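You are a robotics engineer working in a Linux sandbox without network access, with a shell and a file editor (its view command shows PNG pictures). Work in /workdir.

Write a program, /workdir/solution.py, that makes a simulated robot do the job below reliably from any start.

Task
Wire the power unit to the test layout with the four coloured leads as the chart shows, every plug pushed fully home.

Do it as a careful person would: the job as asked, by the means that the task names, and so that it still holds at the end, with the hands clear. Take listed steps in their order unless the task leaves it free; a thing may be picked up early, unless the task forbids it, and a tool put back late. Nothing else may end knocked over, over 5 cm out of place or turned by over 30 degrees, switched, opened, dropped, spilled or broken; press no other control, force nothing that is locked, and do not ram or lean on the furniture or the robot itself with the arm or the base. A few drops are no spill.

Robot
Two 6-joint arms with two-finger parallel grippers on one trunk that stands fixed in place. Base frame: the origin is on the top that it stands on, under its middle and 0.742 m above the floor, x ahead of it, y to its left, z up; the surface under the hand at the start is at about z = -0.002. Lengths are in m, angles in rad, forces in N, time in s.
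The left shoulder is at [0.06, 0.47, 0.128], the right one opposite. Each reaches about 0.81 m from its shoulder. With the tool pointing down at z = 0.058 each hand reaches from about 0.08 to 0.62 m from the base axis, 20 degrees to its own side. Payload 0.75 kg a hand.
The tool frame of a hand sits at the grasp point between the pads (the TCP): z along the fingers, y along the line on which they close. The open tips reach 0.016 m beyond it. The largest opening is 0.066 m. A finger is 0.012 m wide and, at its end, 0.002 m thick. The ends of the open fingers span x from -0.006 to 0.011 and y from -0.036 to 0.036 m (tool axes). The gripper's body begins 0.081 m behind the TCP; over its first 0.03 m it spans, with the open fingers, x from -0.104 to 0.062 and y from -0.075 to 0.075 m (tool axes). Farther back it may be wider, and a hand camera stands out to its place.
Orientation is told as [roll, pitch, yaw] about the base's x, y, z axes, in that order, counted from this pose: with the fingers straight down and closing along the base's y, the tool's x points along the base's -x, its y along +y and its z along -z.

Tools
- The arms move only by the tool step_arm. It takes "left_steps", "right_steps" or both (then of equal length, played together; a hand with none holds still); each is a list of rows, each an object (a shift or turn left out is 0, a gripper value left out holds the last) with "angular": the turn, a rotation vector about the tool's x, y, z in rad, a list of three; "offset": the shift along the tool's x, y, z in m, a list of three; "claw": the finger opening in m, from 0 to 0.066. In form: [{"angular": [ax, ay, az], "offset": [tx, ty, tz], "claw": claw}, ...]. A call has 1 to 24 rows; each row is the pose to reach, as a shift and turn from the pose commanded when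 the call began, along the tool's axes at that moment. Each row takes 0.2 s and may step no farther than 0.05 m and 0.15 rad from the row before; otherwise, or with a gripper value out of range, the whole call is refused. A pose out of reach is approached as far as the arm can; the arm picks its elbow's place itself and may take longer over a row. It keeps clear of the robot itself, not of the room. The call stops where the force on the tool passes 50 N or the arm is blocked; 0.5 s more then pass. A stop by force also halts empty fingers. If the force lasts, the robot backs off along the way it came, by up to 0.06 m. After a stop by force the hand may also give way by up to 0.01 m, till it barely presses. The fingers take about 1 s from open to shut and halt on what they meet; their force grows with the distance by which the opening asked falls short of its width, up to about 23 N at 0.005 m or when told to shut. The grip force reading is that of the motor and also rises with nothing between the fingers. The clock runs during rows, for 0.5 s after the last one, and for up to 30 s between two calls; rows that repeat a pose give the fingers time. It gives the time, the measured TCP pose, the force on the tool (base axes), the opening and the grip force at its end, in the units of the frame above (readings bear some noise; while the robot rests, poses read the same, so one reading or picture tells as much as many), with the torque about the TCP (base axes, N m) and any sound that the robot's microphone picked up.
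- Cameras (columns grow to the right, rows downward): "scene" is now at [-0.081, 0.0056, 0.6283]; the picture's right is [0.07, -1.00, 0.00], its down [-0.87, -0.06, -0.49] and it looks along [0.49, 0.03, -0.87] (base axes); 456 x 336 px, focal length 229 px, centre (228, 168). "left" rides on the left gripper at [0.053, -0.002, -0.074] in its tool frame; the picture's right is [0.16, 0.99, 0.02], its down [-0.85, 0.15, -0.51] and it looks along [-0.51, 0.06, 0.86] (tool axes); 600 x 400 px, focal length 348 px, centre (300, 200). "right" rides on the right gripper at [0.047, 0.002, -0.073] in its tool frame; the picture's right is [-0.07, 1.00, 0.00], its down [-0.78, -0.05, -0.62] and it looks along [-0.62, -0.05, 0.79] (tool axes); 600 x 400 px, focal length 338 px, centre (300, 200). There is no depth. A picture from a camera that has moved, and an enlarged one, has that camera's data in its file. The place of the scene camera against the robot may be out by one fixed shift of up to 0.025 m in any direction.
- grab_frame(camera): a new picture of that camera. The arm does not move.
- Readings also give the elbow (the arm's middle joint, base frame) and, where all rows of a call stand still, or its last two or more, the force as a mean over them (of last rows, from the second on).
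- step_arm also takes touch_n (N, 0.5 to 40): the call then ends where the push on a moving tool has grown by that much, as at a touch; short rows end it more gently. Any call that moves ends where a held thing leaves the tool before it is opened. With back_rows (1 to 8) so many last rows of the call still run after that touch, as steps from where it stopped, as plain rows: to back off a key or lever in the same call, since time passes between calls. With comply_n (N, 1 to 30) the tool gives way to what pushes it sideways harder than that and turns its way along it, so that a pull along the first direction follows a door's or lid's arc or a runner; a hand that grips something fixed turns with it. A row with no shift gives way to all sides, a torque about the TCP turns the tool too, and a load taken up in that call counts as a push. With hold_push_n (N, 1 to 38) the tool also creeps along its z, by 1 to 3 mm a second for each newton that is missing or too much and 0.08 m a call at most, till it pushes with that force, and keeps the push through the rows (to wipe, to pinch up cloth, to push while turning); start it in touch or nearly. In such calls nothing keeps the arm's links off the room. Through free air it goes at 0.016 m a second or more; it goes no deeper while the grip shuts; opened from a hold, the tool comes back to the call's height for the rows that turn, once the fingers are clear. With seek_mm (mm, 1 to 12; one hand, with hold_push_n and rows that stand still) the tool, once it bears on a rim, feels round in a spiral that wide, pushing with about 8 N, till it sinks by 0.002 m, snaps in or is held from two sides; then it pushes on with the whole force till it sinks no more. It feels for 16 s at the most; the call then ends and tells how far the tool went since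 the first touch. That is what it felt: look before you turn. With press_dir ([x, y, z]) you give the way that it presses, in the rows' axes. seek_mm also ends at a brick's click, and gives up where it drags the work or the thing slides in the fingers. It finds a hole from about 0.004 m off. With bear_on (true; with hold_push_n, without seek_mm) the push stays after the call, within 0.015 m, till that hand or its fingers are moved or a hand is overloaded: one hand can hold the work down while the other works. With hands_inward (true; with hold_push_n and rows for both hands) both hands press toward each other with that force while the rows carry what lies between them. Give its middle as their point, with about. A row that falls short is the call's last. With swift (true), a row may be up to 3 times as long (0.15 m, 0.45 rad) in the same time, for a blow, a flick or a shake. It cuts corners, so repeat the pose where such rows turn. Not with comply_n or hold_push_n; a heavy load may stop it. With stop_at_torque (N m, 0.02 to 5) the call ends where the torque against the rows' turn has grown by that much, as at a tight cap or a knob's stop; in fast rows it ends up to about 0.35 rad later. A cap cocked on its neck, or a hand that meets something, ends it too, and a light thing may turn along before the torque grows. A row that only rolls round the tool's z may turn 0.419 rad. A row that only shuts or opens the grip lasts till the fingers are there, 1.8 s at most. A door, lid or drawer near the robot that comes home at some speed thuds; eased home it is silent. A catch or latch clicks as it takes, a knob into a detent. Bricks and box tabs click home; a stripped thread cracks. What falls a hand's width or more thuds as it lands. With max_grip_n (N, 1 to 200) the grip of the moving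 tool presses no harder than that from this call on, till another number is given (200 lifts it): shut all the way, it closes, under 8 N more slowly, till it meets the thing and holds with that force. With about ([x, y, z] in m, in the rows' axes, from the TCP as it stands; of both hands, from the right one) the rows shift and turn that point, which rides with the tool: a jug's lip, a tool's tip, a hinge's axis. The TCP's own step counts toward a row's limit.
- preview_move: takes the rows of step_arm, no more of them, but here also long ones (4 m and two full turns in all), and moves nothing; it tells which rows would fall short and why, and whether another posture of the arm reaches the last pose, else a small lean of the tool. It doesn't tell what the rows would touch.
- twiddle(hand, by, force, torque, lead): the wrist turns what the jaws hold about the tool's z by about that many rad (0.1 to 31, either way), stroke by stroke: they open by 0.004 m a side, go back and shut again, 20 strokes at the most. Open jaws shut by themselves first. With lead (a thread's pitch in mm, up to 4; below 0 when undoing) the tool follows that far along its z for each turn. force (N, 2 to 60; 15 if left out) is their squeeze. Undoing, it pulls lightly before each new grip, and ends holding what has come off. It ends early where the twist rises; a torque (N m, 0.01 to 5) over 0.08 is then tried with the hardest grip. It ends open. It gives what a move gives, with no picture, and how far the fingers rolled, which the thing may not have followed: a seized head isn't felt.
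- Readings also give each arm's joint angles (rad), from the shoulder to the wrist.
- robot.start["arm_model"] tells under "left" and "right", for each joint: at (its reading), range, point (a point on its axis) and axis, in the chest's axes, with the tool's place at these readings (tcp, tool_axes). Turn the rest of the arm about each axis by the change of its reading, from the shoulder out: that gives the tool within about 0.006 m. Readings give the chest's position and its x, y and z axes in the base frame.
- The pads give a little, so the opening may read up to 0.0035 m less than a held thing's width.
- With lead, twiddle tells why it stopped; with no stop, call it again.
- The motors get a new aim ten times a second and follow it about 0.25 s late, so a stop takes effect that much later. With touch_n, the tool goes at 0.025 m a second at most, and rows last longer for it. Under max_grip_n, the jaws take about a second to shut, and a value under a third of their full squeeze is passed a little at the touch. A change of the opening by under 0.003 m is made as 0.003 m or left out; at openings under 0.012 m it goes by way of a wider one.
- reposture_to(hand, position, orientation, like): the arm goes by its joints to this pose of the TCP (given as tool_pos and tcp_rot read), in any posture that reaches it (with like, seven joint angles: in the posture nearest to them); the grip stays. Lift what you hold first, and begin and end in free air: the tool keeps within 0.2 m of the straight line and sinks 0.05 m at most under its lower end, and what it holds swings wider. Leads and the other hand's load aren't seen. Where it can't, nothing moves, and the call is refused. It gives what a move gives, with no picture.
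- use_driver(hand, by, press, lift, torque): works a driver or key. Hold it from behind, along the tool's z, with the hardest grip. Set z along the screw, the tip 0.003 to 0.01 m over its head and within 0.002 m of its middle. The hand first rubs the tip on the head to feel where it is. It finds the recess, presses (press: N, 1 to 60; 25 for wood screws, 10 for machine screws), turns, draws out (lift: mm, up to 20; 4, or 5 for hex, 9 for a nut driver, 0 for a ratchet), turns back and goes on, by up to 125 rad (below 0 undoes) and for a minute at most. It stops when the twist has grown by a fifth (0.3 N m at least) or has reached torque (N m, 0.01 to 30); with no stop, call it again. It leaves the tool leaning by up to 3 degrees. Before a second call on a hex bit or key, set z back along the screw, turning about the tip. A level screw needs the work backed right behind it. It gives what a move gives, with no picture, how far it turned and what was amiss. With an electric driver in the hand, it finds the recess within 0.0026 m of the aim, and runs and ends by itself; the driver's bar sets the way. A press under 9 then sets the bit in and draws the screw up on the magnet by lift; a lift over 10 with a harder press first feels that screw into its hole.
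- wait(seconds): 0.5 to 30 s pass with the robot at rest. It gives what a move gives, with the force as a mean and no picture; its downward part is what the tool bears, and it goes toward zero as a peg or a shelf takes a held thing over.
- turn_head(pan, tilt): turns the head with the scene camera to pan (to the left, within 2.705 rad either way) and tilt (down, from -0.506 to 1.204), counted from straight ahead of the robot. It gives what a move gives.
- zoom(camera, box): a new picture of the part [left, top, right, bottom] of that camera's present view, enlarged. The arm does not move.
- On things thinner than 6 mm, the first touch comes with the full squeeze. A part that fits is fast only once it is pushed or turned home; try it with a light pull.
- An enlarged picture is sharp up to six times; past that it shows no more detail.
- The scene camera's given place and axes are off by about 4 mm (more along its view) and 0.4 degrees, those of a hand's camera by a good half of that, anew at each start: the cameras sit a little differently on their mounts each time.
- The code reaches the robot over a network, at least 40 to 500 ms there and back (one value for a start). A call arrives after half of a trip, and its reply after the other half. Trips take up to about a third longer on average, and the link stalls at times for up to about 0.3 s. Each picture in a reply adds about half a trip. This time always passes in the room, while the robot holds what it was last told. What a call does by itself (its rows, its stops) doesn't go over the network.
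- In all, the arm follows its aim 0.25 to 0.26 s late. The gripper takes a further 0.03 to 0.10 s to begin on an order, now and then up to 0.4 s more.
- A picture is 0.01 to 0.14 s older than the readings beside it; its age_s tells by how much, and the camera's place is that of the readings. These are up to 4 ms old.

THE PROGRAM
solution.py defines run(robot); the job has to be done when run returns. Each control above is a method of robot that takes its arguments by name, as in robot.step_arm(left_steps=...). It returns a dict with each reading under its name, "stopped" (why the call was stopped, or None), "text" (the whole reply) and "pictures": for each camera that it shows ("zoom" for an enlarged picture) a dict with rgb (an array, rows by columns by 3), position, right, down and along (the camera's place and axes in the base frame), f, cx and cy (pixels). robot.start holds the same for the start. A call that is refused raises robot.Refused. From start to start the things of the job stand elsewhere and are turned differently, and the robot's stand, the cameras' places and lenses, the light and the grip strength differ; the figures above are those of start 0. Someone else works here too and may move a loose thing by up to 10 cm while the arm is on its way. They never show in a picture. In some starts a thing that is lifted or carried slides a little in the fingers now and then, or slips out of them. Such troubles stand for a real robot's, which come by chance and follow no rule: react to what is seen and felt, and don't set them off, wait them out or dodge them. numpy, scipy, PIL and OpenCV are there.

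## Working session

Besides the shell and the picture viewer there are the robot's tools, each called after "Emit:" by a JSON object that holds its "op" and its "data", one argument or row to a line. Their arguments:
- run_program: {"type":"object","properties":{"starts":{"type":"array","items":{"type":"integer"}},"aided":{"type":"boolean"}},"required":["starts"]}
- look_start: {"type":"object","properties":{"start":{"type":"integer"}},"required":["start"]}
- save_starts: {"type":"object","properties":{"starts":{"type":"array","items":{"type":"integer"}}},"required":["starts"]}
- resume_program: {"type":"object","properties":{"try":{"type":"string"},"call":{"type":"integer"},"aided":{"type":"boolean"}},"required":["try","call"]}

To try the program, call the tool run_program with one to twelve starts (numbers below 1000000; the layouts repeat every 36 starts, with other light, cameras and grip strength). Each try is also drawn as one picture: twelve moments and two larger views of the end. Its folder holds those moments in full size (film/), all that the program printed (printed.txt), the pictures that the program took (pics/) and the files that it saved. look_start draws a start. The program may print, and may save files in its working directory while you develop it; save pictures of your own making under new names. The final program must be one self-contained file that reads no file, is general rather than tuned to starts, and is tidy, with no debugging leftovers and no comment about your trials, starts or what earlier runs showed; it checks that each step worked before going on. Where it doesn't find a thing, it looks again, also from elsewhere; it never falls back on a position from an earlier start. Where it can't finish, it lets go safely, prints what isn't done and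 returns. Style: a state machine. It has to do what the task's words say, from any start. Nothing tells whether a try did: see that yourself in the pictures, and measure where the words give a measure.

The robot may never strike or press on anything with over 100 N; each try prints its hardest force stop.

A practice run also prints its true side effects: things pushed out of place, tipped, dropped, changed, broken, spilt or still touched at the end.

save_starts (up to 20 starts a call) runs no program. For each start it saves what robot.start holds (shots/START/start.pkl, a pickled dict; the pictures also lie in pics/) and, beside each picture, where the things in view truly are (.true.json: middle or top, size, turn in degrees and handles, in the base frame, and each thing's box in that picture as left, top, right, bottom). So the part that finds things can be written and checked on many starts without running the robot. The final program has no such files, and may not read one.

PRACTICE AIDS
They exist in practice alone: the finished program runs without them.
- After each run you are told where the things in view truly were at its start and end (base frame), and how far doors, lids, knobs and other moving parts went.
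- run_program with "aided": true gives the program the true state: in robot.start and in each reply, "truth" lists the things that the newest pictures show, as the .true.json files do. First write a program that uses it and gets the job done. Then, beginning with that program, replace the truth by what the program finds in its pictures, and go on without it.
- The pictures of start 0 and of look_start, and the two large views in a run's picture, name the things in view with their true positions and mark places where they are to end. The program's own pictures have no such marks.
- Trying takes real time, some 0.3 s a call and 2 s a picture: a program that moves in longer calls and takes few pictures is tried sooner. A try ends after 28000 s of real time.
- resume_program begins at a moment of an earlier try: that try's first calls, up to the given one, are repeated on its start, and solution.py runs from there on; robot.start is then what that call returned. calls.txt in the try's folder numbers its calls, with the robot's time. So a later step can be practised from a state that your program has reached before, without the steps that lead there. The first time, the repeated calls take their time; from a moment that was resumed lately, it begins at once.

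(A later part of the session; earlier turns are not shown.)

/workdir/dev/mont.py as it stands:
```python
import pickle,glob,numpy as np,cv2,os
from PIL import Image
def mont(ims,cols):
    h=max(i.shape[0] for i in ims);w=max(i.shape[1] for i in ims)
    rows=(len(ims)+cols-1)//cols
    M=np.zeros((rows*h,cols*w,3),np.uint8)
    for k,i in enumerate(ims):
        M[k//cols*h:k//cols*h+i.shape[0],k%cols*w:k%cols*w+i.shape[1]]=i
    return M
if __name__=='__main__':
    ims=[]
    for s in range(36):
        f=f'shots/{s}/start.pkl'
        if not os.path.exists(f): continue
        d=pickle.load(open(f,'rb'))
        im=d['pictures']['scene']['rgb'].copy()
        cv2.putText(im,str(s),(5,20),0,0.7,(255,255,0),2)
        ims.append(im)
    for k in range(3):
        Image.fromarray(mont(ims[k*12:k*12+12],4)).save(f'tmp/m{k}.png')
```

View /workdir/tmp/m0.png

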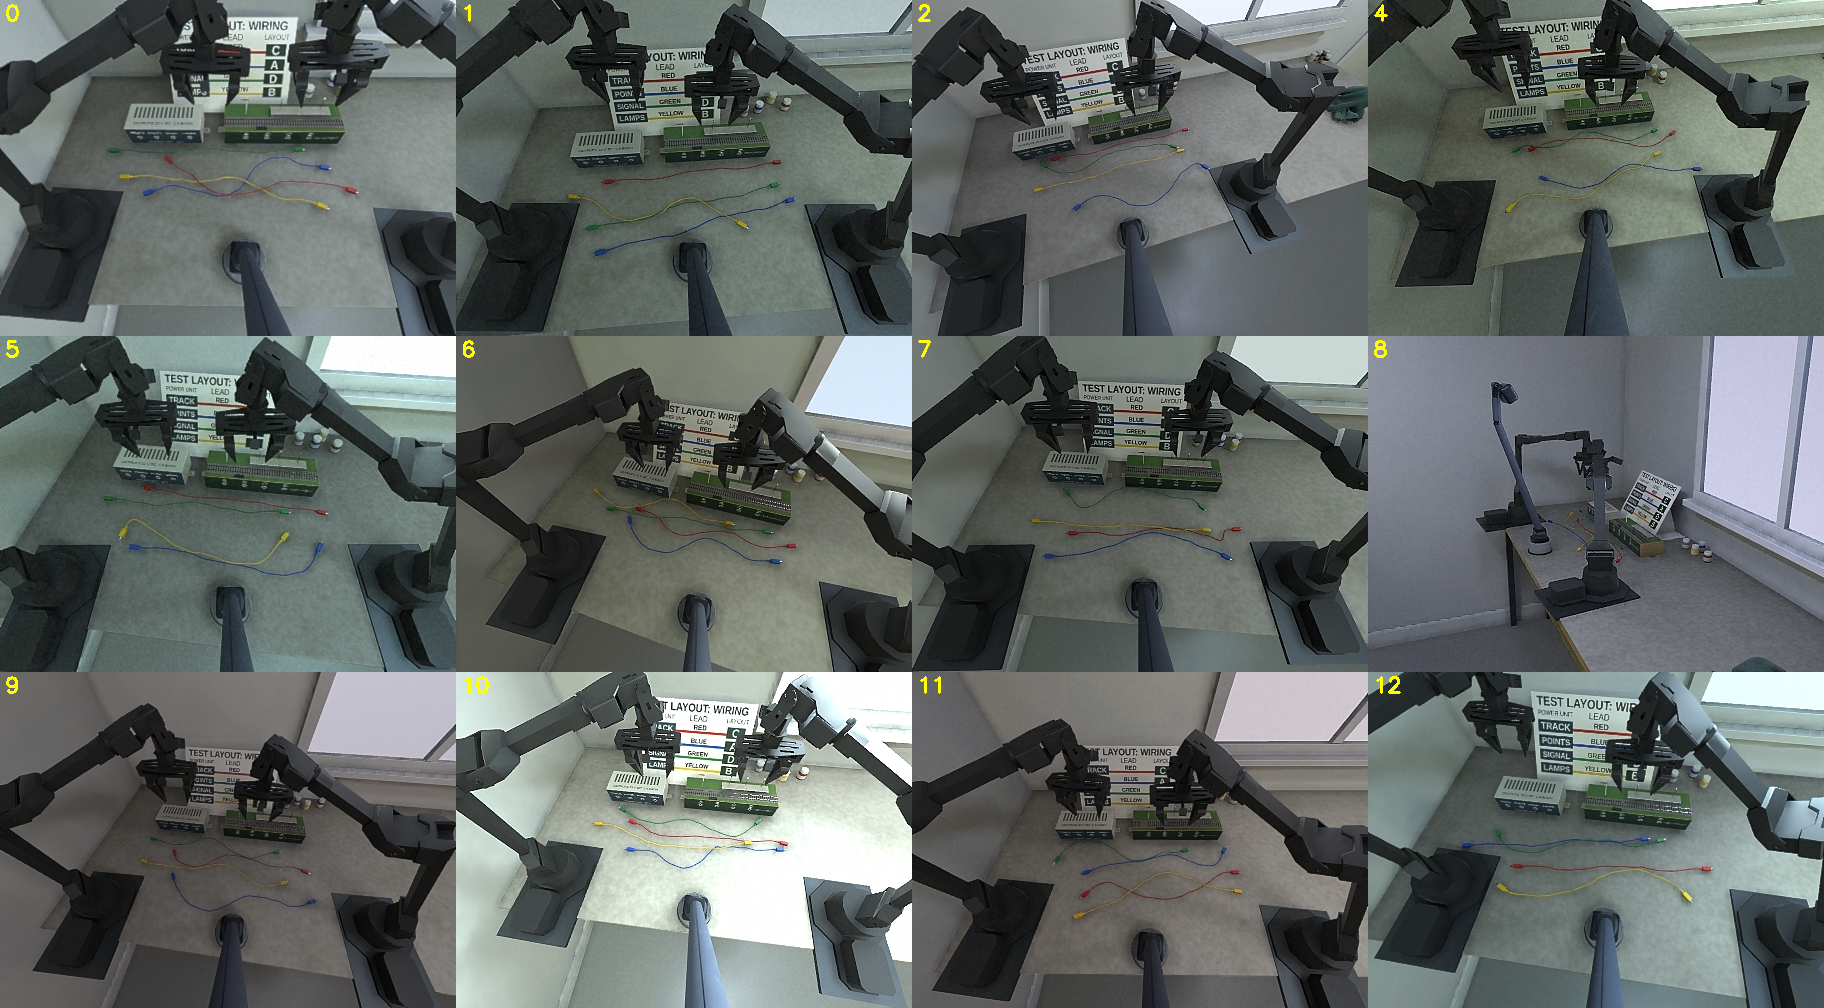

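View /workdir/tmp/m1.png

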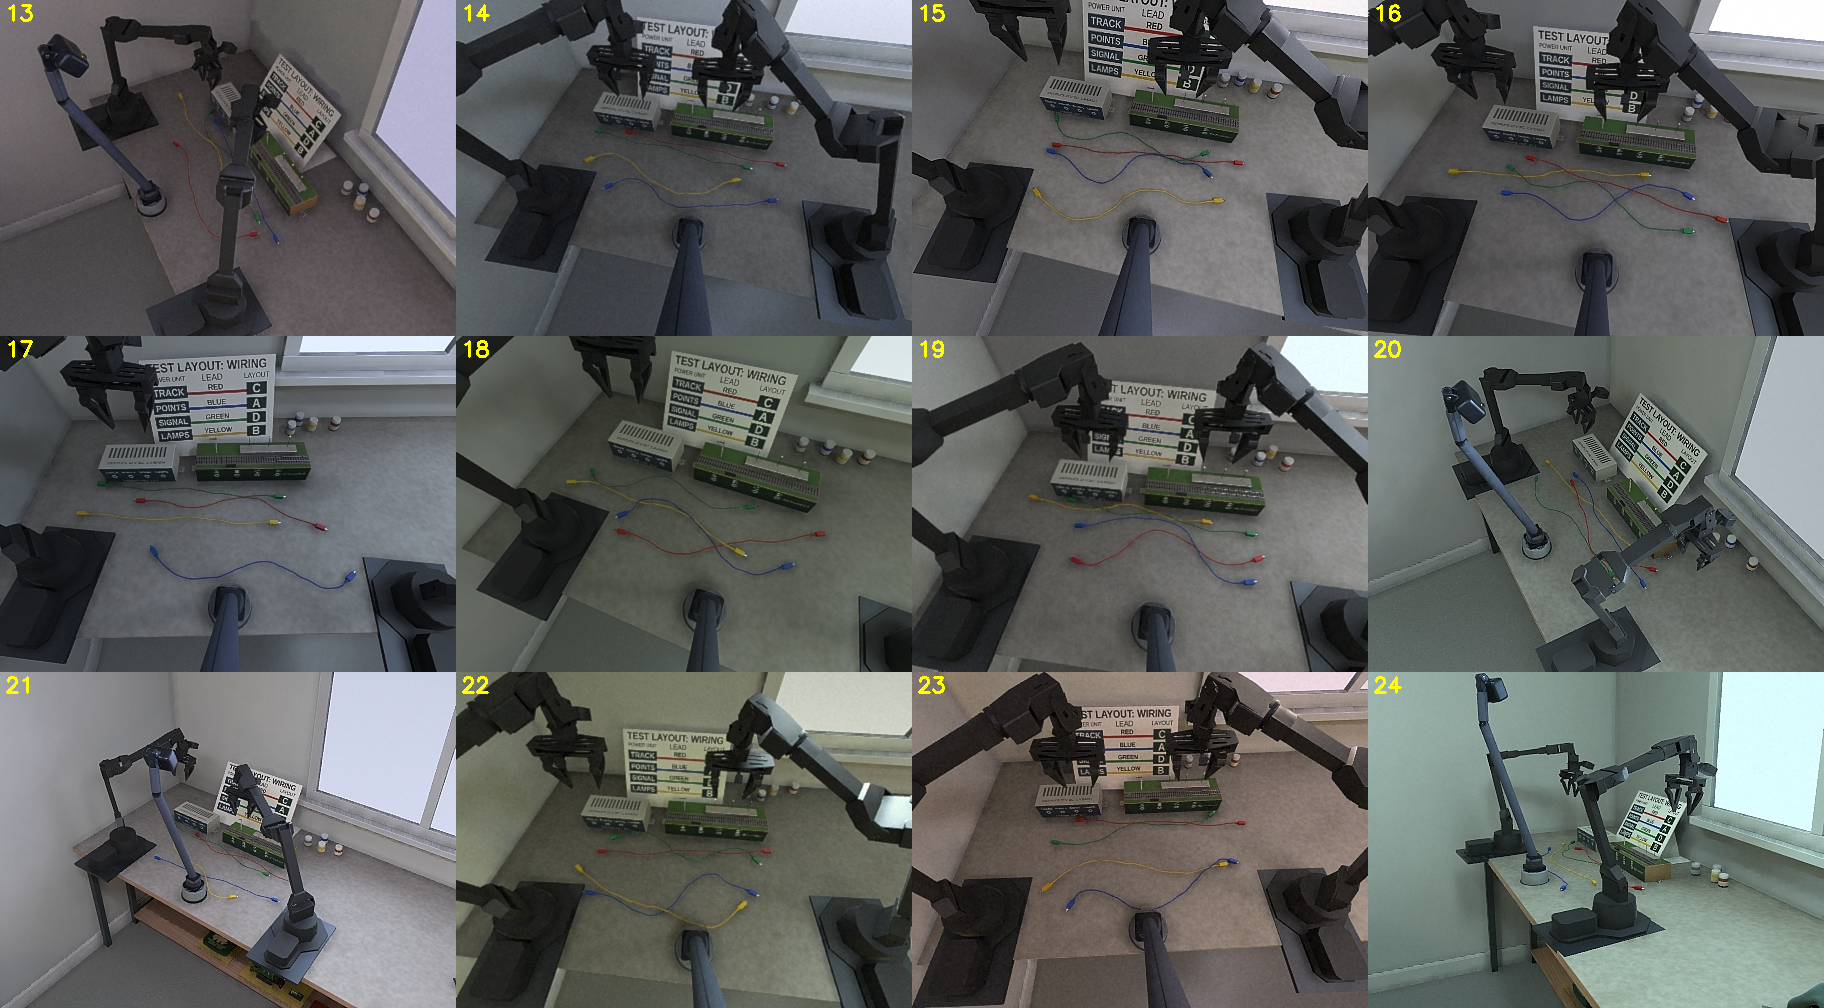

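View /workdir/tmp/m2.png

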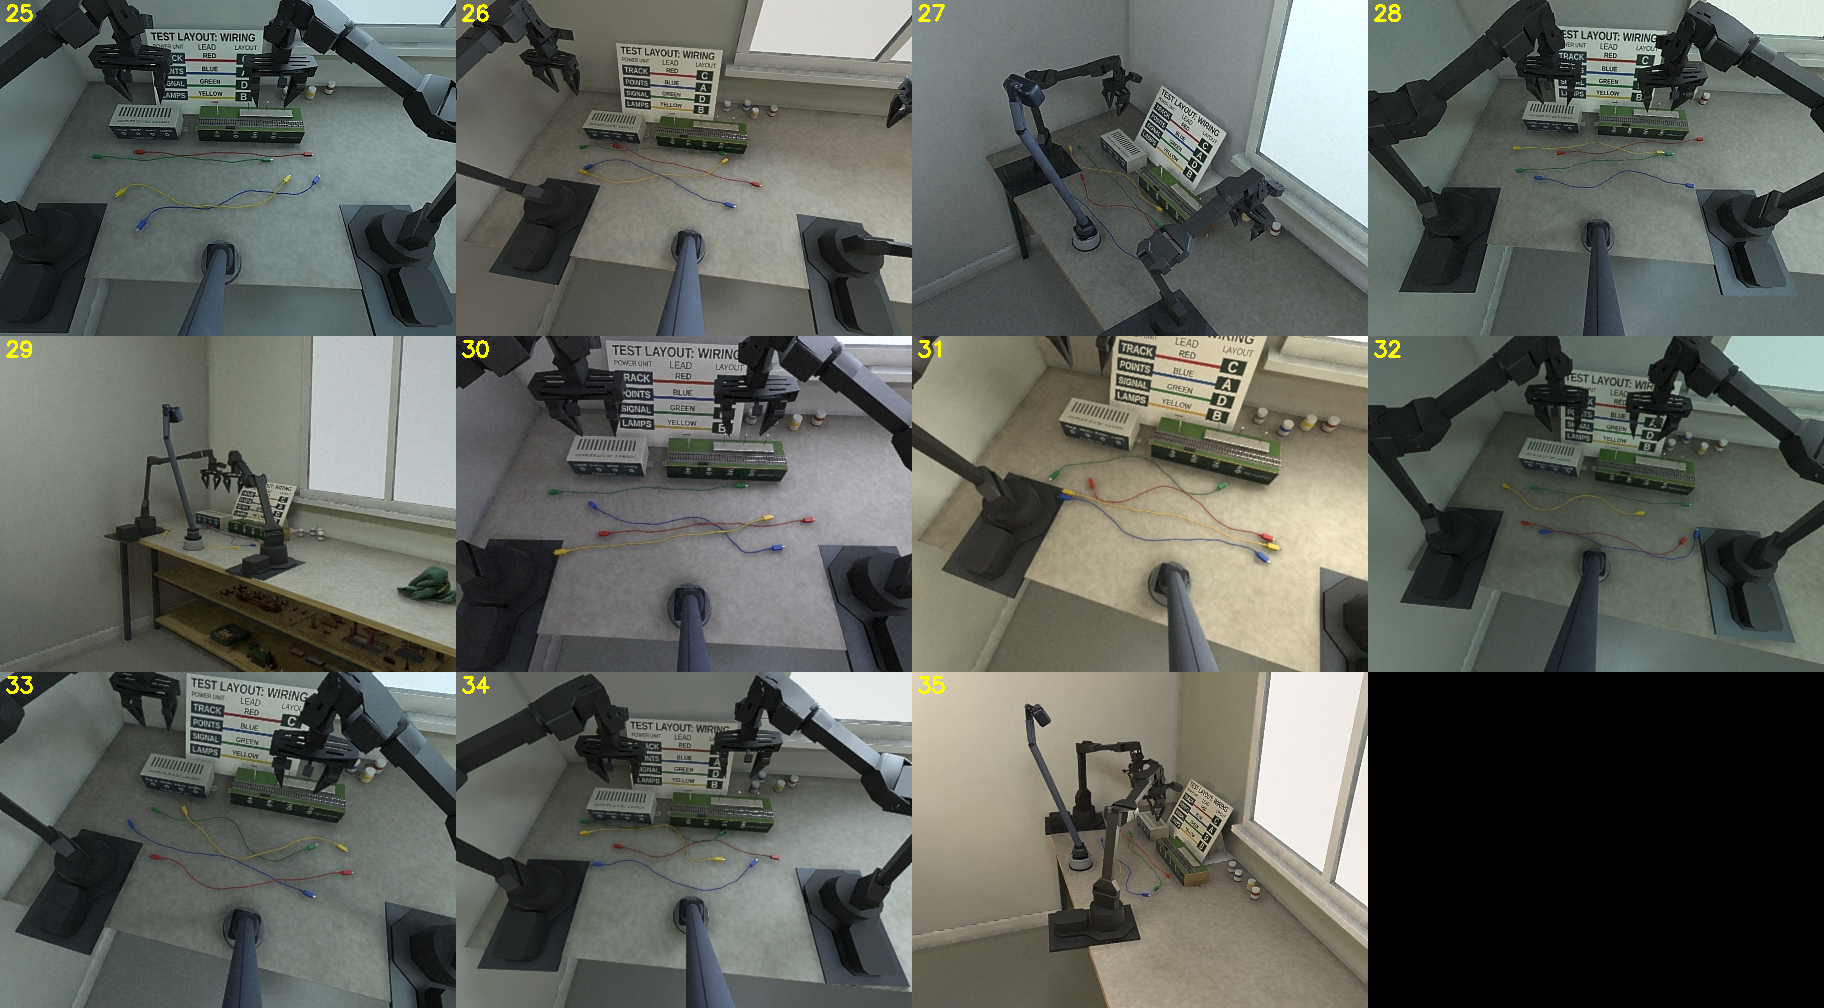

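```bash
cd /workdir && python3 -c "
import pickle,json,os,numpy as np
for s in range(8,36):
    f=f'shots/{s}/start.pkl'
    if not os.path.exists(f): continue
    d=pickle.load(open(f,'rb'))
    t=json.load(open(f'shots/{s}/pics/000_scene.true.json'))['things']
    print(s,[round(d['pictures'][c]['f']) for c in ('scene','left','right')],d.get('head pan, tilt'),d['pictures']['scene']['position'],[(x['centre'],x.get('yaw'),x.get('size')[0],x.get('foot_top_z')[0]) for x in t if 'chart' in x['name']])
    print('   ',' '.join('%s(%.2f,%.2f)'%(x['name'][0],*x['centre'][:2]) for x in t if 'plug' in x['name']), [x['size'][2] for x in t if 'plug' in x['name']][0])
"
```

```text
8 [462, 286, 287] None [-0.6548 -1.84    0.7873] [([0.616, 0.054, 0.122], -96.0, 0.404, -0.006)]
    r(0.33,0.30) r(0.25,-0.27) b(0.22,-0.24) g(0.41,0.44) g(0.34,-0.14) y(0.34,0.41) 0.044
9 [171, 298, 331] [0.099, 0.937] [-0.0714  0.0087  0.6382] [([0.621, 0.06, 0.132], -92.0, 0.424, -0.002)]
    r(0.28,0.27) r(0.24,-0.28) b(0.18,0.25) b(0.13,-0.28) g(0.35,0.39) g(0.33,-0.17) y(0.23,0.39) y(0.19,-0.18) 0.045
10 [186, 315, 302] [0.15, 1.087] [-0.0846  0.0114  0.6258] [([0.621, 0.083, 0.132], -89.0, 0.431, -0.004)]
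    r(0.30,0.29) r(0.29,-0.30) b(0.18,0.26) b(0.26,-0.29) g(0.35,0.34) g(0.37,-0.21) y(0.27,0.42) y(0.27,-0.17) 0.046
11 [181, 290, 320] [0.096, 0.942] [-0.0718  0.0085  0.6377] [([0.611, 0.147, 0.13], -85.0, 0.422, -0.003)]
    r(0.14,0.24) r(0.28,-0.30) b(0.23,0.26) b(0.38,-0.28) g(0.27,0.39) g(0.36,-0.12) y(0.07,0.24) y(0.21,-0.30) 0.046
12 [211, 294, 329] [0.154, 1.07] [-0.0832  0.0119  0.627 ] [([0.581, 0.111, 0.128], -89.0, 0.431, -0.008)]
    r(0.14,0.30) r(0.22,-0.30) b(0.19,0.49) b(0.30,-0.10) g(0.25,0.40) g(0.30,-0.15) y(0.07,0.32) y(0.12,-0.23) 0.045
13 [462, 316, 352] None [-0.1652 -0.9453  1.3769] [([0.632, 0.081, 0.114], -88.0, 0.391, -0.01)]
    r(0.27,-0.28) b(0.39,0.27) b(0.33,-0.33) g(0.39,0.33) g(0.31,-0.23) y(0.31,0.48) 0.044
14 [192, 296, 303] [0.15, 1.077] [-0.0837  0.0115  0.6265] [([0.6, 0.076, 0.128], -94.0, 0.431, -0.008)]
    r(0.36,0.30) r(0.30,-0.30) b(0.12,0.30) b(0.15,-0.26) g(0.35,0.42) g(0.27,-0.17) y(0.21,0.41) y(0.21,-0.14) 0.047
15 [214, 300, 288] [0.11, 1.127] [-0.088   0.0079  0.6227] [([0.596, 0.045, 0.139], -97.0, 0.441, 0.0)]
    r(0.26,0.31) r(0.26,-0.28) b(0.23,0.33) b(0.21,-0.19) g(0.37,0.34) g(0.28,-0.18) y(0.09,0.33) y(0.12,-0.21) 0.044
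16 [233, 296, 292] [0.066, 1.033] [-0.0792  0.0054  0.63  ] [([0.578, 0.052, 0.12], -96.0, 0.392, -0.004)]
    r(0.32,0.24) r(0.16,-0.34) b(0.20,0.28) b(0.23,-0.25) g(0.28,0.29) g(0.12,-0.24) y(0.26,0.47) y(0.29,-0.13) 0.045
17 [228, 334, 317] [0.112, 1.018] [-0.0782  0.0092  0.6312] [([0.615, 0.125, 0.126], -79.0, 0.427, -0.009)]
    r(0.29,0.32) r(0.25,-0.25) b(0.12,0.23) b(0.11,-0.32) g(0.34,0.47) g(0.35,-0.13) y(0.22,0.49) y(0.25,-0.11) 0.047
18 [228, 354, 329] [0.353, 1.049] [-0.0853  0.0275  0.6287] [([0.601, 0.136, 0.119], -91.0, 0.39, -0.004)]
    r(0.12,0.29) r(0.31,-0.26) b(0.17,0.32) b(0.18,-0.18) g(0.28,0.49) g(0.33,-0.05) y(0.22,0.54) y(0.17,-0.05) 0.047
19 [228, 293, 353] [0.152, 0.96] [-0.0738  0.0132  0.6362] [([0.591, 0.098, 0.124], -92.0, 0.418, -0.008)]
    r(0.14,0.24) r(0.22,-0.28) b(0.25,0.27) b(0.15,-0.25) g(0.34,0.32) g(0.30,-0.27) y(0.33,0.46) y(0.32,-0.13) 0.047
20 [462, 308, 347] None [-0.2858 -1.0001  1.3708] [([0.577, 0.115, 0.136], -88.0, 0.435, -0.001)]
    r(0.33,-0.28) b(0.29,0.27) b(0.26,-0.32) g(0.18,-0.23) y(0.31,-0.19) 0.044
21 [462, 320, 339] None [-1.0965 -0.9247  1.3528] [([0.603, 0.068, 0.128], -91.0, 0.431, -0.008)]
    r(0.34,0.25) r(0.30,-0.33) g(0.34,0.40) g(0.28,-0.19) y(0.29,0.36) 0.044
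22 [203, 345, 339] [0.056, 0.965] [-0.0734  0.0047  0.6357] [([0.615, 0.094, 0.117], -93.0, 0.399, -0.009)]
    r(0.29,0.34) r(0.33,-0.26) b(0.14,0.34) b(0.17,-0.18) g(0.36,0.31) g(0.29,-0.21) y(0.22,0.40) y(0.12,-0.14) 0.047
23 [208, 319, 299] [-0.031, 1.035] [-0.0792 -0.0026  0.6297] [([0.629, 0.064, 0.123], -91.0, 0.398, -0.003)]
    r(0.39,0.24) r(0.35,-0.36) b(0.08,0.23) b(0.20,-0.29) g(0.29,0.31) g(0.39,-0.26) y(0.13,0.31) y(0.19,-0.25) 0.045
24 [462, 299, 309] None [-0.6233 -1.5299  0.5843] [([0.603, 0.102, 0.127], -96.0, 0.403, 0.0)]
    r(0.34,0.30) r(0.28,-0.27) g(0.37,0.41) y(0.31,0.40) 0.046
25 [215, 294, 350] [0.007, 1.021] [-7.79e-02  5.00e-04  6.31e-01] [([0.644, 0.069, 0.123], -92.0, 0.404, -0.004)]
    r(0.36,0.30) r(0.35,-0.30) b(0.10,0.24) b(0.25,-0.31) g(0.34,0.45) g(0.33,-0.15) y(0.20,0.33) y(0.25,-0.21) 0.047
26 [183, 338, 287] [0.157, 1.019] [-0.0788  0.0128  0.6311] [([0.625, 0.179, 0.132], -88.0, 0.429, -0.003)]
    r(0.36,0.37) r(0.26,-0.23) b(0.24,0.44) b(0.16,-0.13) g(0.33,0.51) g(0.39,-0.09) y(0.21,0.45) y(0.35,-0.10) 0.047
27 [462, 289, 294] None [-0.4357 -1.0476  1.3371] [([0.559, 0.186, 0.133], -89.0, 0.431, -0.003)]
    r(0.29,-0.20) y(0.32,-0.02) 0.045
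28 [177, 335, 324] [0.01, 1.093] [-0.0843  0.0008  0.6253] [([0.64, -0.027, 0.135], -94.0, 0.435, -0.002)]
    r(0.32,0.15) r(0.39,-0.43) b(0.21,0.23) b(0.18,-0.34) g(0.24,0.31) g(0.32,-0.29) y(0.34,0.34) y(0.33,-0.25) 0.046
29 [462, 325, 311] None [-1.5994 -1.6659  0.6602] [([0.602, 0.006, 0.134], -97.0, 0.431, -0.002)]
    r(0.35,0.24) r(0.23,-0.33) b(0.23,-0.22) g(0.36,0.38) g(0.32,-0.17) 0.047
30 [230, 335, 349] [0.023, 1.065] [-0.0818  0.0018  0.6274] [([0.621, 0.045, 0.134], -94.0, 0.431, -0.002)]
    r(0.19,0.25) r(0.24,-0.35) b(0.28,0.30) b(0.15,-0.24) g(0.33,0.44) g(0.36,-0.16) y(0.13,0.36) y(0.25,-0.23) 0.047
31 [233, 333, 292] [0.326, 1.115] [-0.0903  0.0236  0.6236] [([0.595, 0.152, 0.134], -89.0, 0.429, -0.002)]
    r(0.21,0.31) r(0.20,-0.22) b(0.14,0.36) b(0.14,-0.21) g(0.20,0.43) g(0.33,-0.08) y(0.16,0.36) y(0.18,-0.24) 0.047
32 [182, 355, 328] [0.082, 1.112] [-0.0864  0.006   0.6238] [([0.551, -0.03, 0.125], -96.0, 0.426, -0.01)]
    r(0.13,0.27) r(0.11,-0.30) b(0.10,0.19) b(0.14,-0.35) g(0.28,0.27) g(0.26,-0.33) y(0.28,0.38) y(0.20,-0.15) 0.047
33 [225, 320, 360] [0.257, 1.087] [-0.0863  0.0194  0.6257] [([0.604, 0.139, 0.123], -89.0, 0.407, -0.006)]
    r(0.13,0.30) r(0.23,-0.26) b(0.22,0.43) b(0.14,-0.15) g(0.29,0.37) g(0.28,-0.15) y(0.32,0.28) y(0.30,-0.24) 0.045
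34 [193, 323, 294] [0.03, 1.054] [-0.0809  0.0024  0.6283] [([0.555, 0.055, 0.118], -93.0, 0.398, -0.008)]
    r(0.23,0.27) r(0.20,-0.30) b(0.16,0.33) b(0.18,-0.22) g(0.34,0.43) g(0.30,-0.12) y(0.28,0.41) y(0.19,-0.10) 0.047
35 [462, 288, 334] None [-0.1059 -1.8637  1.0749] [([0.597, 0.107, 0.127], -81.0, 0.425, -0.007)]
    r(0.37,-0.18) b(0.24,-0.31) g(0.28,0.28) g(0.30,-0.27) 0.045
```

```bash
cd /workdir && cat > dev/m2.py <<'E'
from mont import *
ims=[]
for s in range(36):
    f=f'shots/{s}/start.pkl'
    if not os.path.exists(f): continue
    d=pickle.load(open(f,'rb'))
    from scipy.spatial.transform import Rotation as Ro
    out=[]
    for c in ('left','right'):
        p=d['pictures'][c]
        R=Ro.from_euler('xyz',d[c+'_tcp_rot']).as_matrix()@np.diag([-1,1,-1])
        out.append(f"{c[0]} {np.round(R.T@(p['position']-d[c+'_tool_pos']),3)} al {np.round(R.T@p['along'],2)} r {np.round(R.T@p['right'],2)}")
        im=p['rgb'].copy()
        cv2.putText(im,str(s)+c,(5,20),0,0.7,(255,255,0),2)
        ims.append(im)
    print(s,*out, d['left_tool_pos'],d['right_tool_pos'])
for k in range(6):
    Image.fromarray(mont(ims[k*12:k*12+12],4)).resize((1920,960)).save(f'tmp/m{k}.png')
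E
python3 dev/m2.py
```

```text
0 l [ 0.054 -0.001 -0.074] al [-0.51  0.06  0.86] r [0.16 0.99 0.03] r [ 0.047  0.001 -0.074] al [-0.62 -0.05  0.79] r [-0.07  1.    0.01] [0.2689, 0.1064, 0.2888] [0.2638, -0.1182, 0.301]
1 l [ 0.054 -0.002 -0.072] al [-0.6  0.1  0.8] r [ 0.14  0.99 -0.02] r [ 0.051 -0.002 -0.075] al [-0.53 -0.04  0.84] r [-0.01  1.    0.04] [0.3097, 0.1727, 0.3065] [0.2823, -0.0512, 0.2582]
2 l [ 0.047 -0.004 -0.071] al [-0.64 -0.    0.77] r [-0.04  1.   -0.03] r [ 0.052  0.    -0.075] al [-0.55 -0.06  0.83] r [-0.11  0.99  0.  ] [0.3112, 0.1694, 0.2934] [0.2658, -0.112, 0.2953]
4 l [ 0.052  0.002 -0.072] al [-0.56  0.01  0.83] r [ 0.02  1.   -0.  ] r [ 0.046  0.004 -0.073] al [-0.61 -0.    0.79] r [0.02 1.   0.02] [0.2943, 0.1969, 0.3067] [0.2831, -0.0478, 0.2612]
5 l [ 0.054 -0.002 -0.074] al [-0.58  0.02  0.82] r [0.07 1.   0.03] r [ 0.047  0.001 -0.075] al [-0.52 -0.04  0.86] r [-0.04  1.    0.01] [0.3031, 0.1831, 0.2654] [0.283, -0.0489, 0.2641]
6 l [ 0.05  -0.008 -0.075] al [-0.63  0.    0.78] r [0.05 1.   0.04] r [ 0.045 -0.002 -0.071] al [-0.57  0.03  0.82] r [ 0.05  1.   -0.  ] [0.3025, 0.184, 0.2663] [0.2826, -0.0506, 0.2646]
7 l [ 0.046 -0.002 -0.07 ] al [-0.52  0.07  0.85] r [ 0.1   1.   -0.02] r [ 0.051  0.005 -0.075] al [-0.58 -0.09  0.81] r [-0.05  1.    0.07] [0.3093, 0.1723, 0.293] [0.3284, -0.1264, 0.2583]
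8 l [ 0.057  0.003 -0.074] al [-0.51  0.07  0.86] r [ 0.06  1.   -0.04] r [ 0.047  0.002 -0.073] al [-0.56 -0.08  0.83] r [-0.04  1.    0.07] [0.3352, 0.251, 0.2619] [0.2847, -0.0362, 0.2593]
9 l [ 0.055 -0.007 -0.071] al [-0.6   0.02  0.8 ] r [0.13 0.99 0.08] r [ 0.05   0.003 -0.07 ] al [-0.58 -0.06  0.81] r [0.   1.   0.08] [0.2975, 0.1935, 0.3018] [0.2813, -0.0581, 0.2645]
10 l [ 0.054 -0.007 -0.07 ] al [-0.52  0.03  0.85] r [0.11 0.99 0.04] r [ 0.051  0.    -0.071] al [-0.55 -0.03  0.84] r [0.01 1.   0.04] [0.3107, 0.1688, 0.2647] [0.3309, -0.1207, 0.2637]
11 l [ 0.05  -0.006 -0.074] al [-0.6   0.02  0.8 ] r [-0.    1.   -0.03] r [ 0.054  0.002 -0.073] al [-0.52  0.04  0.86] r [-0.09  0.99 -0.09] [0.291, 0.2025, 0.2659] [0.2833, -0.0445, 0.2651]
12 l [ 0.055 -0.001 -0.071] al [-0.57  0.06  0.82] r [ 0.06  1.   -0.03] r [ 0.053 -0.004 -0.075] al [-0.55  0.02  0.84] r [-0.07  0.99 -0.07] [0.367, 0.2989, 0.2603] [0.2864, -0.0288, 0.2573]
13 l [ 0.05  -0.007 -0.074] al [-0.51 -0.03  0.86] r [-0.02  1.    0.03] r [ 0.05  -0.001 -0.076] al [-0.59  0.03  0.81] r [ 0.02  1.   -0.02] [0.3458, 0.2354, 0.2575] [0.3442, -0.0707, 0.2554]
14 l [ 0.056  0.003 -0.074] al [-0.52 -0.03  0.85] r [0.08 0.99 0.08] r [ 0.045  0.004 -0.073] al [-0.52  0.02  0.85] r [-0.06  1.   -0.06] [0.2928, 0.2001, 0.2641] [0.2855, -0.0287, 0.2616]
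15 l [ 0.055 -0.003 -0.073] al [-0.55  0.05  0.83] r [ 0.03  1.   -0.03] r [ 0.052 -0.001 -0.076] al [-0.58  0.01  0.82] r [-0.08  0.99 -0.07] [0.2739, 0.2246, 0.3348] [0.281, -0.0574, 0.2657]
16 l [ 0.048 -0.005 -0.074] al [-0.57  0.1   0.81] r [ 0.03  0.99 -0.1 ] r [ 0.051 -0.001 -0.076] al [-0.5  -0.09  0.86] r [-0.05  1.    0.08] [0.3221, 0.2676, 0.2643] [0.2855, -0.0305, 0.2613]
17 l [ 0.046  0.    -0.07 ] al [-0.64 -0.02  0.77] r [0.03 1.   0.06] r [ 0.047  0.007 -0.075] al [-0.62 -0.1   0.78] r [-0.1   0.99  0.05] [0.2731, 0.226, 0.3246] [0.3002, -0.4695, 0.3238]
18 l [ 0.047 -0.005 -0.068] al [-0.62 -0.02  0.78] r [0.02 1.   0.04] r [ 0.052 -0.004 -0.075] al [-0.64  0.02  0.77] r [-0.05  1.   -0.06] [0.3022, 0.2904, 0.3344] [0.3001, -0.4699, 0.3238]
19 l [ 0.048 -0.001 -0.074] al [-0.6   0.04  0.8 ] r [0.07 1.   0.  ] r [ 0.051  0.002 -0.072] al [-0.55  0.    0.83] r [ 0.  1. -0.] [0.3037, 0.182, 0.2625] [0.3386, -0.0961, 0.2619]
20 l [ 0.056 -0.008 -0.075] al [-0.58  0.03  0.81] r [ 0.01  1.   -0.03] r [ 0.045 -0.002 -0.071] al [-0.51 -0.04  0.86] r [-0.02  1.    0.03] [0.3235, 0.2658, 0.266] [0.3003, -0.4698, 0.3243]
21 l [ 0.047  0.002 -0.072] al [-0.52  0.06  0.85] r [0.15 0.99 0.02] r [ 0.051 -0.003 -0.074] al [-0.51 -0.09  0.85] r [-0.13  0.99  0.03] [0.3, 0.2935, 0.3413] [0.2829, -0.0488, 0.2769]
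22 l [ 0.055 -0.003 -0.075] al [-0.53 -0.03  0.85] r [0.02 1.   0.04] r [ 0.048  0.005 -0.076] al [-0.56 -0.04  0.83] r [-0.1   1.   -0.02] [0.3075, 0.284, 0.3026] [0.3421, -0.0809, 0.2604]
23 l [ 0.046 -0.008 -0.072] al [-0.62 -0.    0.78] r [0.07 1.   0.06] r [ 0.045 -0.    -0.072] al [-0.53 -0.05  0.84] r [-0.06  1.    0.02] [0.3124, 0.1664, 0.2643] [0.3281, -0.128, 0.2633]
24 l [ 0.047  0.003 -0.073] al [-0.56  0.01  0.83] r [0.03 1.   0.  ] r [ 0.054  0.001 -0.072] al [-0.54  0.    0.84] r [-0.01  1.   -0.01] [0.317, 0.3119, 0.2695] [0.3002, -0.4699, 0.3241]
25 l [ 0.054  0.002 -0.075] al [-0.63  0.03  0.78] r [0.1  0.99 0.05] r [ 0.046  0.002 -0.07 ] al [-0.57 -0.03  0.82] r [-0.08  1.   -0.02] [0.31, 0.1711, 0.2959] [0.3304, -0.1231, 0.2659]
26 l [ 0.057 -0.    -0.074] al [-0.53  0.03  0.85] r [0.14 0.99 0.06] r [ 0.054 -0.003 -0.073] al [-0.57 -0.02  0.82] r [0.01 1.   0.03] [0.3639, 0.4497, 0.2684] [0.3, -0.4705, 0.3235]
27 l [ 0.054 -0.003 -0.073] al [-0.6  -0.01  0.8 ] r [-0.05  1.   -0.02] r [ 0.045  0.001 -0.072] al [-0.59 -0.04  0.81] r [-0.08  1.   -0.01] [0.3063, 0.2857, 0.3155] [0.3004, -0.4697, 0.3238]
28 l [ 0.054 -0.007 -0.07 ] al [-0.55  0.06  0.83] r [0.12 0.99 0.  ] r [ 0.045  0.004 -0.073] al [-0.62 -0.02  0.78] r [-0.06  1.   -0.02] [0.3319, 0.1215, 0.2669] [0.309, -0.1704, 0.2668]
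29 l [ 0.051 -0.008 -0.07 ] al [-0.63  0.06  0.77] r [-0.01  1.   -0.08] r [ 0.049  0.002 -0.074] al [-0.5  -0.07  0.86] r [-0.06  1.    0.05] [0.3118, 0.1673, 0.2689] [0.2848, -0.0377, 0.2676]
30 l [ 0.048 -0.006 -0.069] al [-0.56  0.01  0.83] r [0.11 0.99 0.07] r [ 0.054 -0.004 -0.075] al [-0.55 -0.07  0.83] r [-0.16  0.99 -0.03] [0.2957, 0.1951, 0.3013] [0.3336, -0.114, 0.2676]
31 l [ 0.054 -0.007 -0.073] al [-0.58  0.09  0.81] r [ 0.12  0.99 -0.03] r [ 0.046 -0.    -0.071] al [-0.57  0.01  0.82] r [-0.03  1.   -0.03] [0.303, 0.2895, 0.3366] [0.3003, -0.4695, 0.3242]
32 l [ 0.049 -0.005 -0.074] al [-0.6   0.05  0.8 ] r [0.1  1.   0.01] r [ 0.055  0.007 -0.076] al [-0.56 -0.1   0.82] r [-0.09  0.99  0.06] [0.333, 0.1173, 0.2606] [0.3283, -0.128, 0.2608]
33 l [ 0.053 -0.006 -0.069] al [-0.56  0.    0.83] r [-0.03  1.   -0.02] r [ 0.051  0.006 -0.07 ] al [-0.63 -0.08  0.77] r [-0.12  0.99  0.  ] [0.3932, 0.3331, 0.2637] [0.283, -0.0462, 0.2611]
34 l [ 0.053 -0.007 -0.07 ] al [-0.52  0.07  0.85] r [ 0.02  1.   -0.06] r [ 0.052 -0.004 -0.075] al [-0.64 -0.07  0.77] r [-0.08  1.    0.02] [0.2924, 0.1993, 0.2643] [0.3318, -0.1166, 0.2627]
35 l [ 0.056 -0.004 -0.074] al [-0.6   0.04  0.8 ] r [0.07 1.   0.01] r [ 0.056  0.003 -0.075] al [-0.53  0.02  0.85] r [-0.11  0.99 -0.09] [0.2954, 0.1963, 0.2847] [0.3241, -0.1395, 0.2809]
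```

View /workdir/tmp/m0.png

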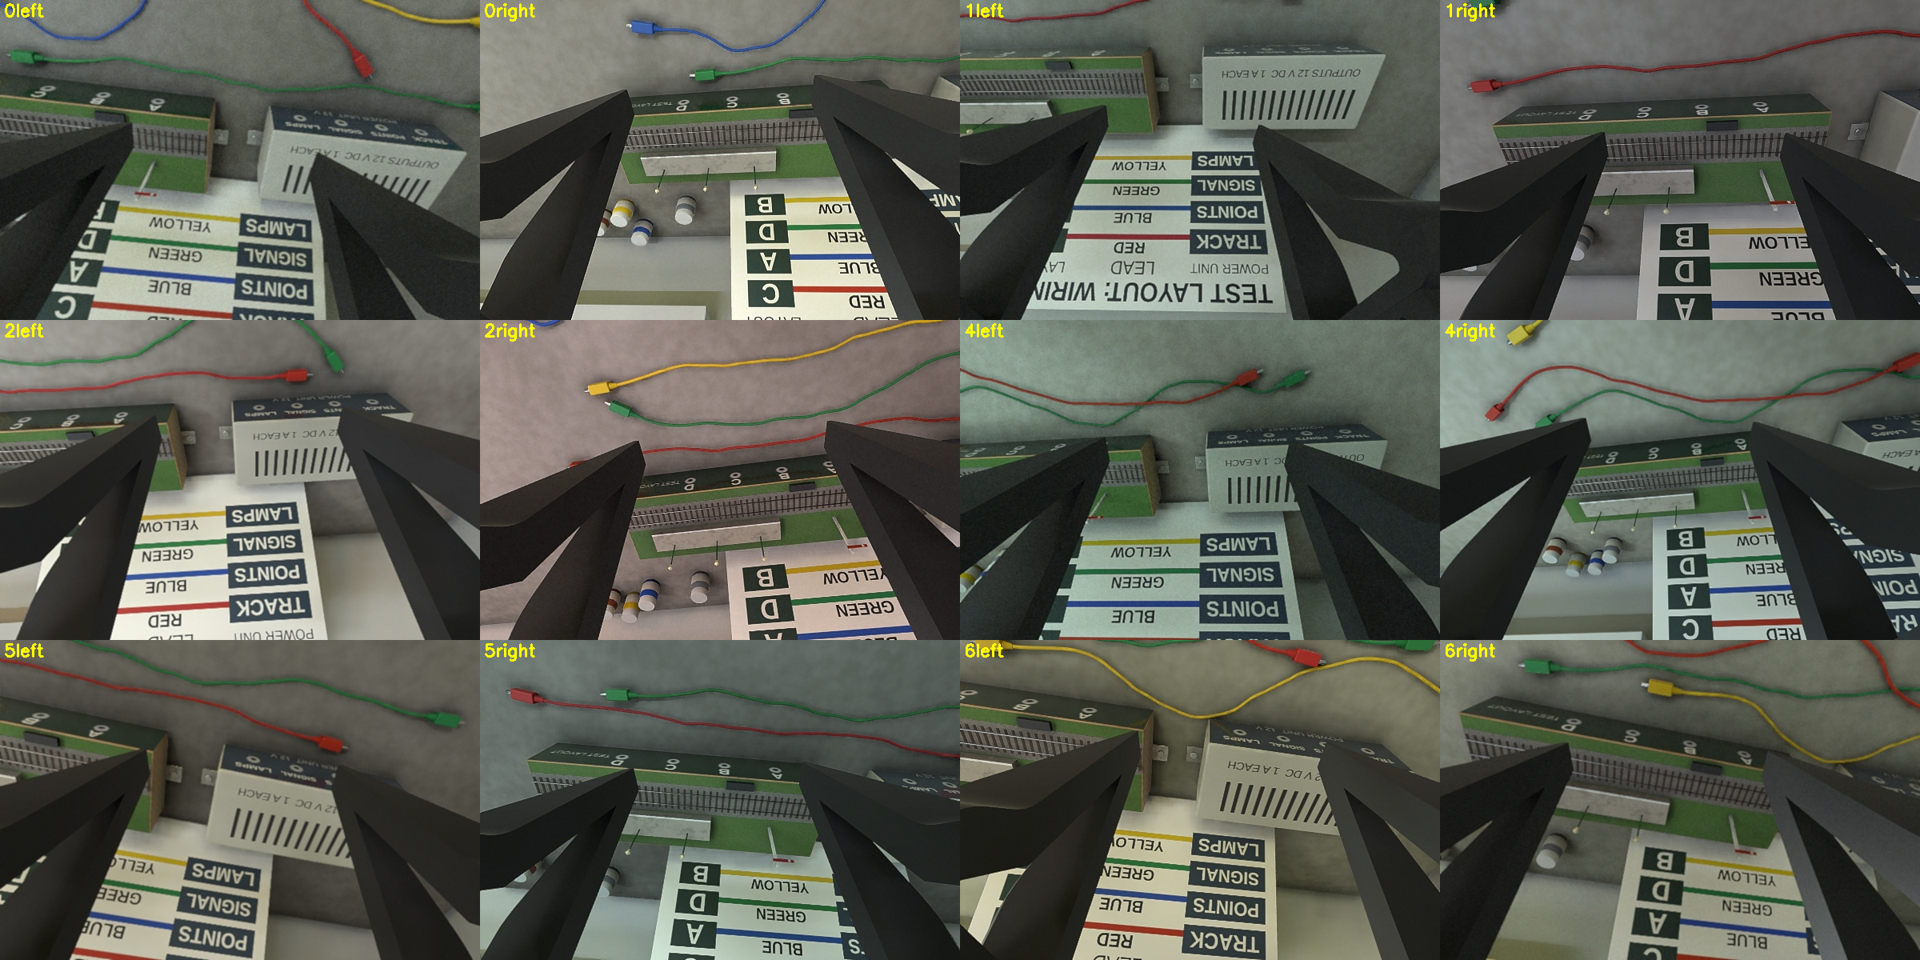

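```bash
cd /workdir && cat > dev/base.py <<'E'
import numpy as np, pickle, time
from scipy.spatial.transform import Rotation as Ro
DOWN=np.diag([-1.,1.,-1.])
def rot(yaw=0,tilt=0,roll=0):
    return Ro.from_euler('xyz',[roll,-tilt,yaw]).as_matrix()@DOWN
class Rec:
    def __init__(s,robot):
        s.r=robot; s.log=[('start',{},robot.start)]; s.last=dict(robot.start); s.start=robot.start; s.Refused=robot.Refused
    def __getattr__(s,n):
        def f(**k):
            t=time.time()
            o=getattr(s.r,n)(**k)
            s.log.append((n,k,o))
            s.last.update(o)
            print(len(s.log)-1,n,'real %.1f'%(time.time()-t),'t',o.get('t'),'stopped',o.get('stopped'),list(o.get('pictures',{})))
            return o
        return f
    def save(s):
        pickle.dump(s.log,open('log.pkl','wb'))
def pose(o,h):
    return np.array(o[h+'_tool_pos']),Ro.from_euler('xyz',o[h+'_tcp_rot']).as_matrix()@DOWN
class Mv:
    def __init__(s,r):
        s.r=r; s.cmd={h:pose(r.last,h) for h in ('left','right')}
    def go(s,goals,step=0.04,ang=0.12,claw=None,hold=0,**kw):
        n=1
        for h,(p,R) in goals.items():
            p0,R0=s.cmd[h]
            n=max(n,int(np.ceil(np.linalg.norm(np.array(p)-p0)/step)),int(np.ceil(Ro.from_matrix(R0.T@R).magnitude()/ang)))
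        if n+hold>24:
            mid={}
            for h,(p,R) in goals.items():
                p0,R0=s.cmd[h]
                mid[h]=((p0+p)/2,R0@Ro.from_rotvec(Ro.from_matrix(R0.T@R).as_rotvec()/2).as_matrix())
            s.go(mid,step,ang,claw,**kw)
            return s.go(goals,step,ang,claw,hold,**kw)
        a={}
        for h,(p,R) in goals.items():
            p0,R0=s.cmd[h]
            d=R0.T@(np.array(p)-p0); w=Ro.from_matrix(R0.T@R).as_rotvec()
            rows=[dict(offset=(d*min(k,n)/n).tolist(),angular=(w*min(k,n)/n).tolist()) for k in range(1,n+1+hold)]
            if claw is not None:
                for x in rows: x['claw']=claw
            a[h+'_steps']=rows
            s.cmd[h]=(np.array(p,float),R)
        o=s.r.step_arm(**a,**kw)
        for h,(p,R) in goals.items():
            p1,R1=pose(o,h)
            print('   ',h,'cmd',np.round(p,4),'err mm',np.round((p1-p)*1000,1),'deg',np.round(np.degrees(Ro.from_matrix(R1@R.T).as_rotvec()),2),'F',o[h+'_force'],'w',o[h+'_grip_width'],o[h+'_grasp_force'],'q',o[h+'_joint angles'])
        return o
E
cat dev/base.py > solution.py; cat >> solution.py <<'E'
def run(robot):
    r=Rec(robot); m=Mv(r)
    try:
        o=m.go({'left':([0.25,0.30,0.20],rot(0,-0.3)),'right':([0.25,-0.22,0.20],rot(0,-0.3))})
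        print(o['text']); print(o.keys()); print(o.get('truth'))
        o=m.go({'left':([0.28,0.25,0.10],rot(0,0.3)),'right':([0.28,-0.08,0.10],rot(0,0.3))})
        print(o.get('truth'))
        o=r.zoom(camera='left',box=[150,50,450,250]); print(o['text']);print({k:(v.shape if k=='rgb' else v) for k,v in o['pictures']['zoom'].items()})
        o=r.zoom(camera='right',box=[150,50,450,250])
        o=m.go({'left':([0.32,0.25,0.06],rot(0,0.3)),'right':([0.32,-0.08,0.06],rot(0,0.3))})
        print(o.get('truth'))
        o=r.zoom(camera='left',box=[200,80,400,280]);print({k:(v.shape if k=='rgb' else v) for k,v in o['pictures']['zoom'].items()})
        o=r.zoom(camera='right',box=[150,50,450,250])
        o=m.go({'left':([0.284,0.25,0.06],rot(0.85,0.0)),'right':([0.288,-0.24,0.06],rot(-1.7,0.0))})
        o=r.zoom(camera='left',box=[150,0,450,200])
        o=r.zoom(camera='right',box=[150,0,450,200])
        o=r.grab_frame(camera='scene'); print(o['text'])
        o=r.zoom(camera='scene',box=[100,60,250,200])
        o=r.preview_move(left_steps=[dict(offset=[0,0,-0.05]),dict(offset=[0,0,-0.05],angular=[0,0,-2.5]),dict(offset=[0.3,0,-0.05],angular=[0,0,3])]); print(o)
    finally:
        r.save()
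E
```

```text
(no output)
```

Emit:
{"op": "run_program", "data": {
  "starts": [0],
  "aided": true
}}

```text
start 0: the program ran to its end; ended at 11 s after 13 calls; force stops 0; side effects: none; picture: runs/004_start0/film.png
truly, at the start (base frame, m): red lead middle [0.217, -0.02, 0.002]; red plug middle [0.284, 0.25, 0.004], turned 62.0 degrees; red plug middle [0.215, -0.308, 0.004], turned 143.0 degrees; blue lead middle [0.238, 0.021, 0.0]; blue plug middle [0.168, 0.286, 0.004], turned 49.0 degrees; blue plug middle [0.288, -0.24, 0.004], turned 51.0 degrees; green lead middle [0.327, 0.135, 0.0]; green plug middle [0.307, 0.435, 0.004], turned -4.0 degrees; green plug middle [0.35, -0.165, 0.004], turned -175.0 degrees; yellow lead middle [0.21, 0.074, 0.001]; yellow plug middle [0.213, 0.37, 0.004], turned 47.0 degrees; yellow plug middle [0.16, -0.216, 0.004], turned 119.0 degrees; test layout chart middle [0.59, 0.073, 0.125], turned -86.0 degrees
truly, at the end (base frame, m): red lead middle [0.217, -0.02, 0.002]; red plug middle [0.284, 0.25, 0.004], turned 62.0 degrees; red plug middle [0.215, -0.308, 0.004], turned 143.0 degrees; blue lead middle [0.238, 0.021, 0.0]; blue plug middle [0.168, 0.286, 0.004], turned 49.0 degrees; blue plug middle [0.288, -0.24, 0.004], turned 51.0 degrees; green lead middle [0.327, 0.135, 0.0]; green plug middle [0.307, 0.435, 0.004], turned -4.0 degrees; green plug middle [0.35, -0.165, 0.004], turned -175.0 degrees; yellow lead middle [0.21, 0.074, 0.001]; yellow plug middle [0.213, 0.37, 0.004], turned 47.0 degrees; yellow plug middle [0.16, -0.216, 0.004], turned 119.0 degrees; grey model paint pot middle [0.606, -0.219, 0.02], turned 86.0 degrees; test layout chart middle [0.59, 0.073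, 0.125], turned -86.0 degrees; yellow model paint pot middle [0.618, -0.346, 0.02], turned -57.0 degrees; brown model paint pot middle [0.647, -0.399, 0.02], turned -91.0 degrees
uth': [{'name': 'red lead', 'centre': [0.217, -0.02, 0.002], 'corners': [[0.222, -0.288, 0.004], [0.222, -0.288, 0.004], [0.27, 0.233, 0.004], [0.27, 0.233, 0.004]], 'top_z': 0.004}, {'name': 'red plug', 'centre': [0.284, 0.25, 0.004], 'size': [0.013, 0.013, 0.047], 'yaw': 62.0, 'tilt': 90, 'foot_top_z': [-0.002, 0.011]}, {'name': 'red plug', 'centre': [0.215, -0.308, 0.004], 'size': [0.013, 0.013, 0.047], 'yaw': 143.0, 'tilt': 90, 'foot_top_z': [-0.002, 0.011]}, {'name': 'blue lead', 'centre': [0.238, 0.021, 0.0], 'corners': [[0.176, 0.266, 0.004], [0.291, -0.219, 0.004], [0.291, -0.219, 0.004], [0.176, 0.266, 0.004]], 'top_z': 0.004}, {'name': 'blue plug', 'centre': [0.168, 0.286, 0.004], 'size': [0.013, 0.013, 0.047], 'yaw': 49.0, 'tilt': 90, 'foot_top_z': [-0.002, 0.011]}, {'name': 'blue plug', 'centre': [0.288, -0.24, 0.004], 'size': [0.013, 0.013, 0.047], 'yaw': 51.0, 'tilt': 90, 'foot_top_z': [-0.002, 0.011]}, {'name': 'green lead', 'centre': [0.327, 0.135, 0.0], 'corners': [[0.308, 0.413, 0.004], [0.349, -0.143, 0.004], [0.349, -0.143, 0.004], [0.308, 0.413, 0.004]], 'top_z': 0.004}, {'name': 'green plug', 'centre': [0.307, 0.435, 0.004], 'size': [0.013, 0.013, 0.047], 'yaw': -4.0, 'tilt': 90, 'foot_top_z': [-0.002, 0.011]}, {'name': 'green plug', 'centre': [0.35, -0.165, 0.004], 'size': [0.013, 0.013, 0.047], 'yaw': -175.0, 'tilt': 90, 'foot_top_z': [-0.002, 0.011]}, {'name': 'yellow lead', 'centre': [0.21, 0.074, 0.001], 'corners': [[0.168, -0.196, 0.004], [0.168, -0.196, 0.004], [0.216, 0.348, 0.004], [0.216, 0.348, 0.004]], 'top_z': 0.004}, {'name': 'yellow plug', 'centre': [0.213,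 0.37, 0.004], 'size': [0.013, 0.013, 0.047], 'yaw': 47.0, 'tilt': 90, 'foot_top_z': [-0.002, 0.011]}, {'name': 'yellow plug', 'centre': [0.16, -0.216, 0.004], 'size': [0.013, 0.013, 0.047], 'yaw': 119.0, 'tilt': 90, 'foot_top_z': [-0.002, 0.011]}, {'name': 'grey model paint pot', 'centre': [0.606, -0.219, 0.02], 'size': [0.037, 0.037, 0.044], 'yaw': 86.0, 'tilt': 0, 'foot_top_z': [-0.002, 0.042]}, {'name': 'test layout chart', 'centre': [0.59, 0.073, 0.125], 'size': [0.401, 0.181, 0.253], 'yaw': -86.0, 'tilt': 0, 'foot_top_z': [-0.002, 0.251]}, {'name': 'yellow model paint pot', 'centre': [0.618, -0.346, 0.02], 'size': [0.037, 0.037, 0.044], 'yaw': -57.0, 'tilt': 0, 'foot_top_z': [-0.002, 0.042]}, {'name': 'brown model paint pot', 'centre': [0.647, -0.399, 0.02], 'size': [0.037, 0.037, 0.044], 'yaw': -91.0, 'tilt': 0, 'foot_top_z': [-0.002, 0.042]}], 'pictures': {}}
```

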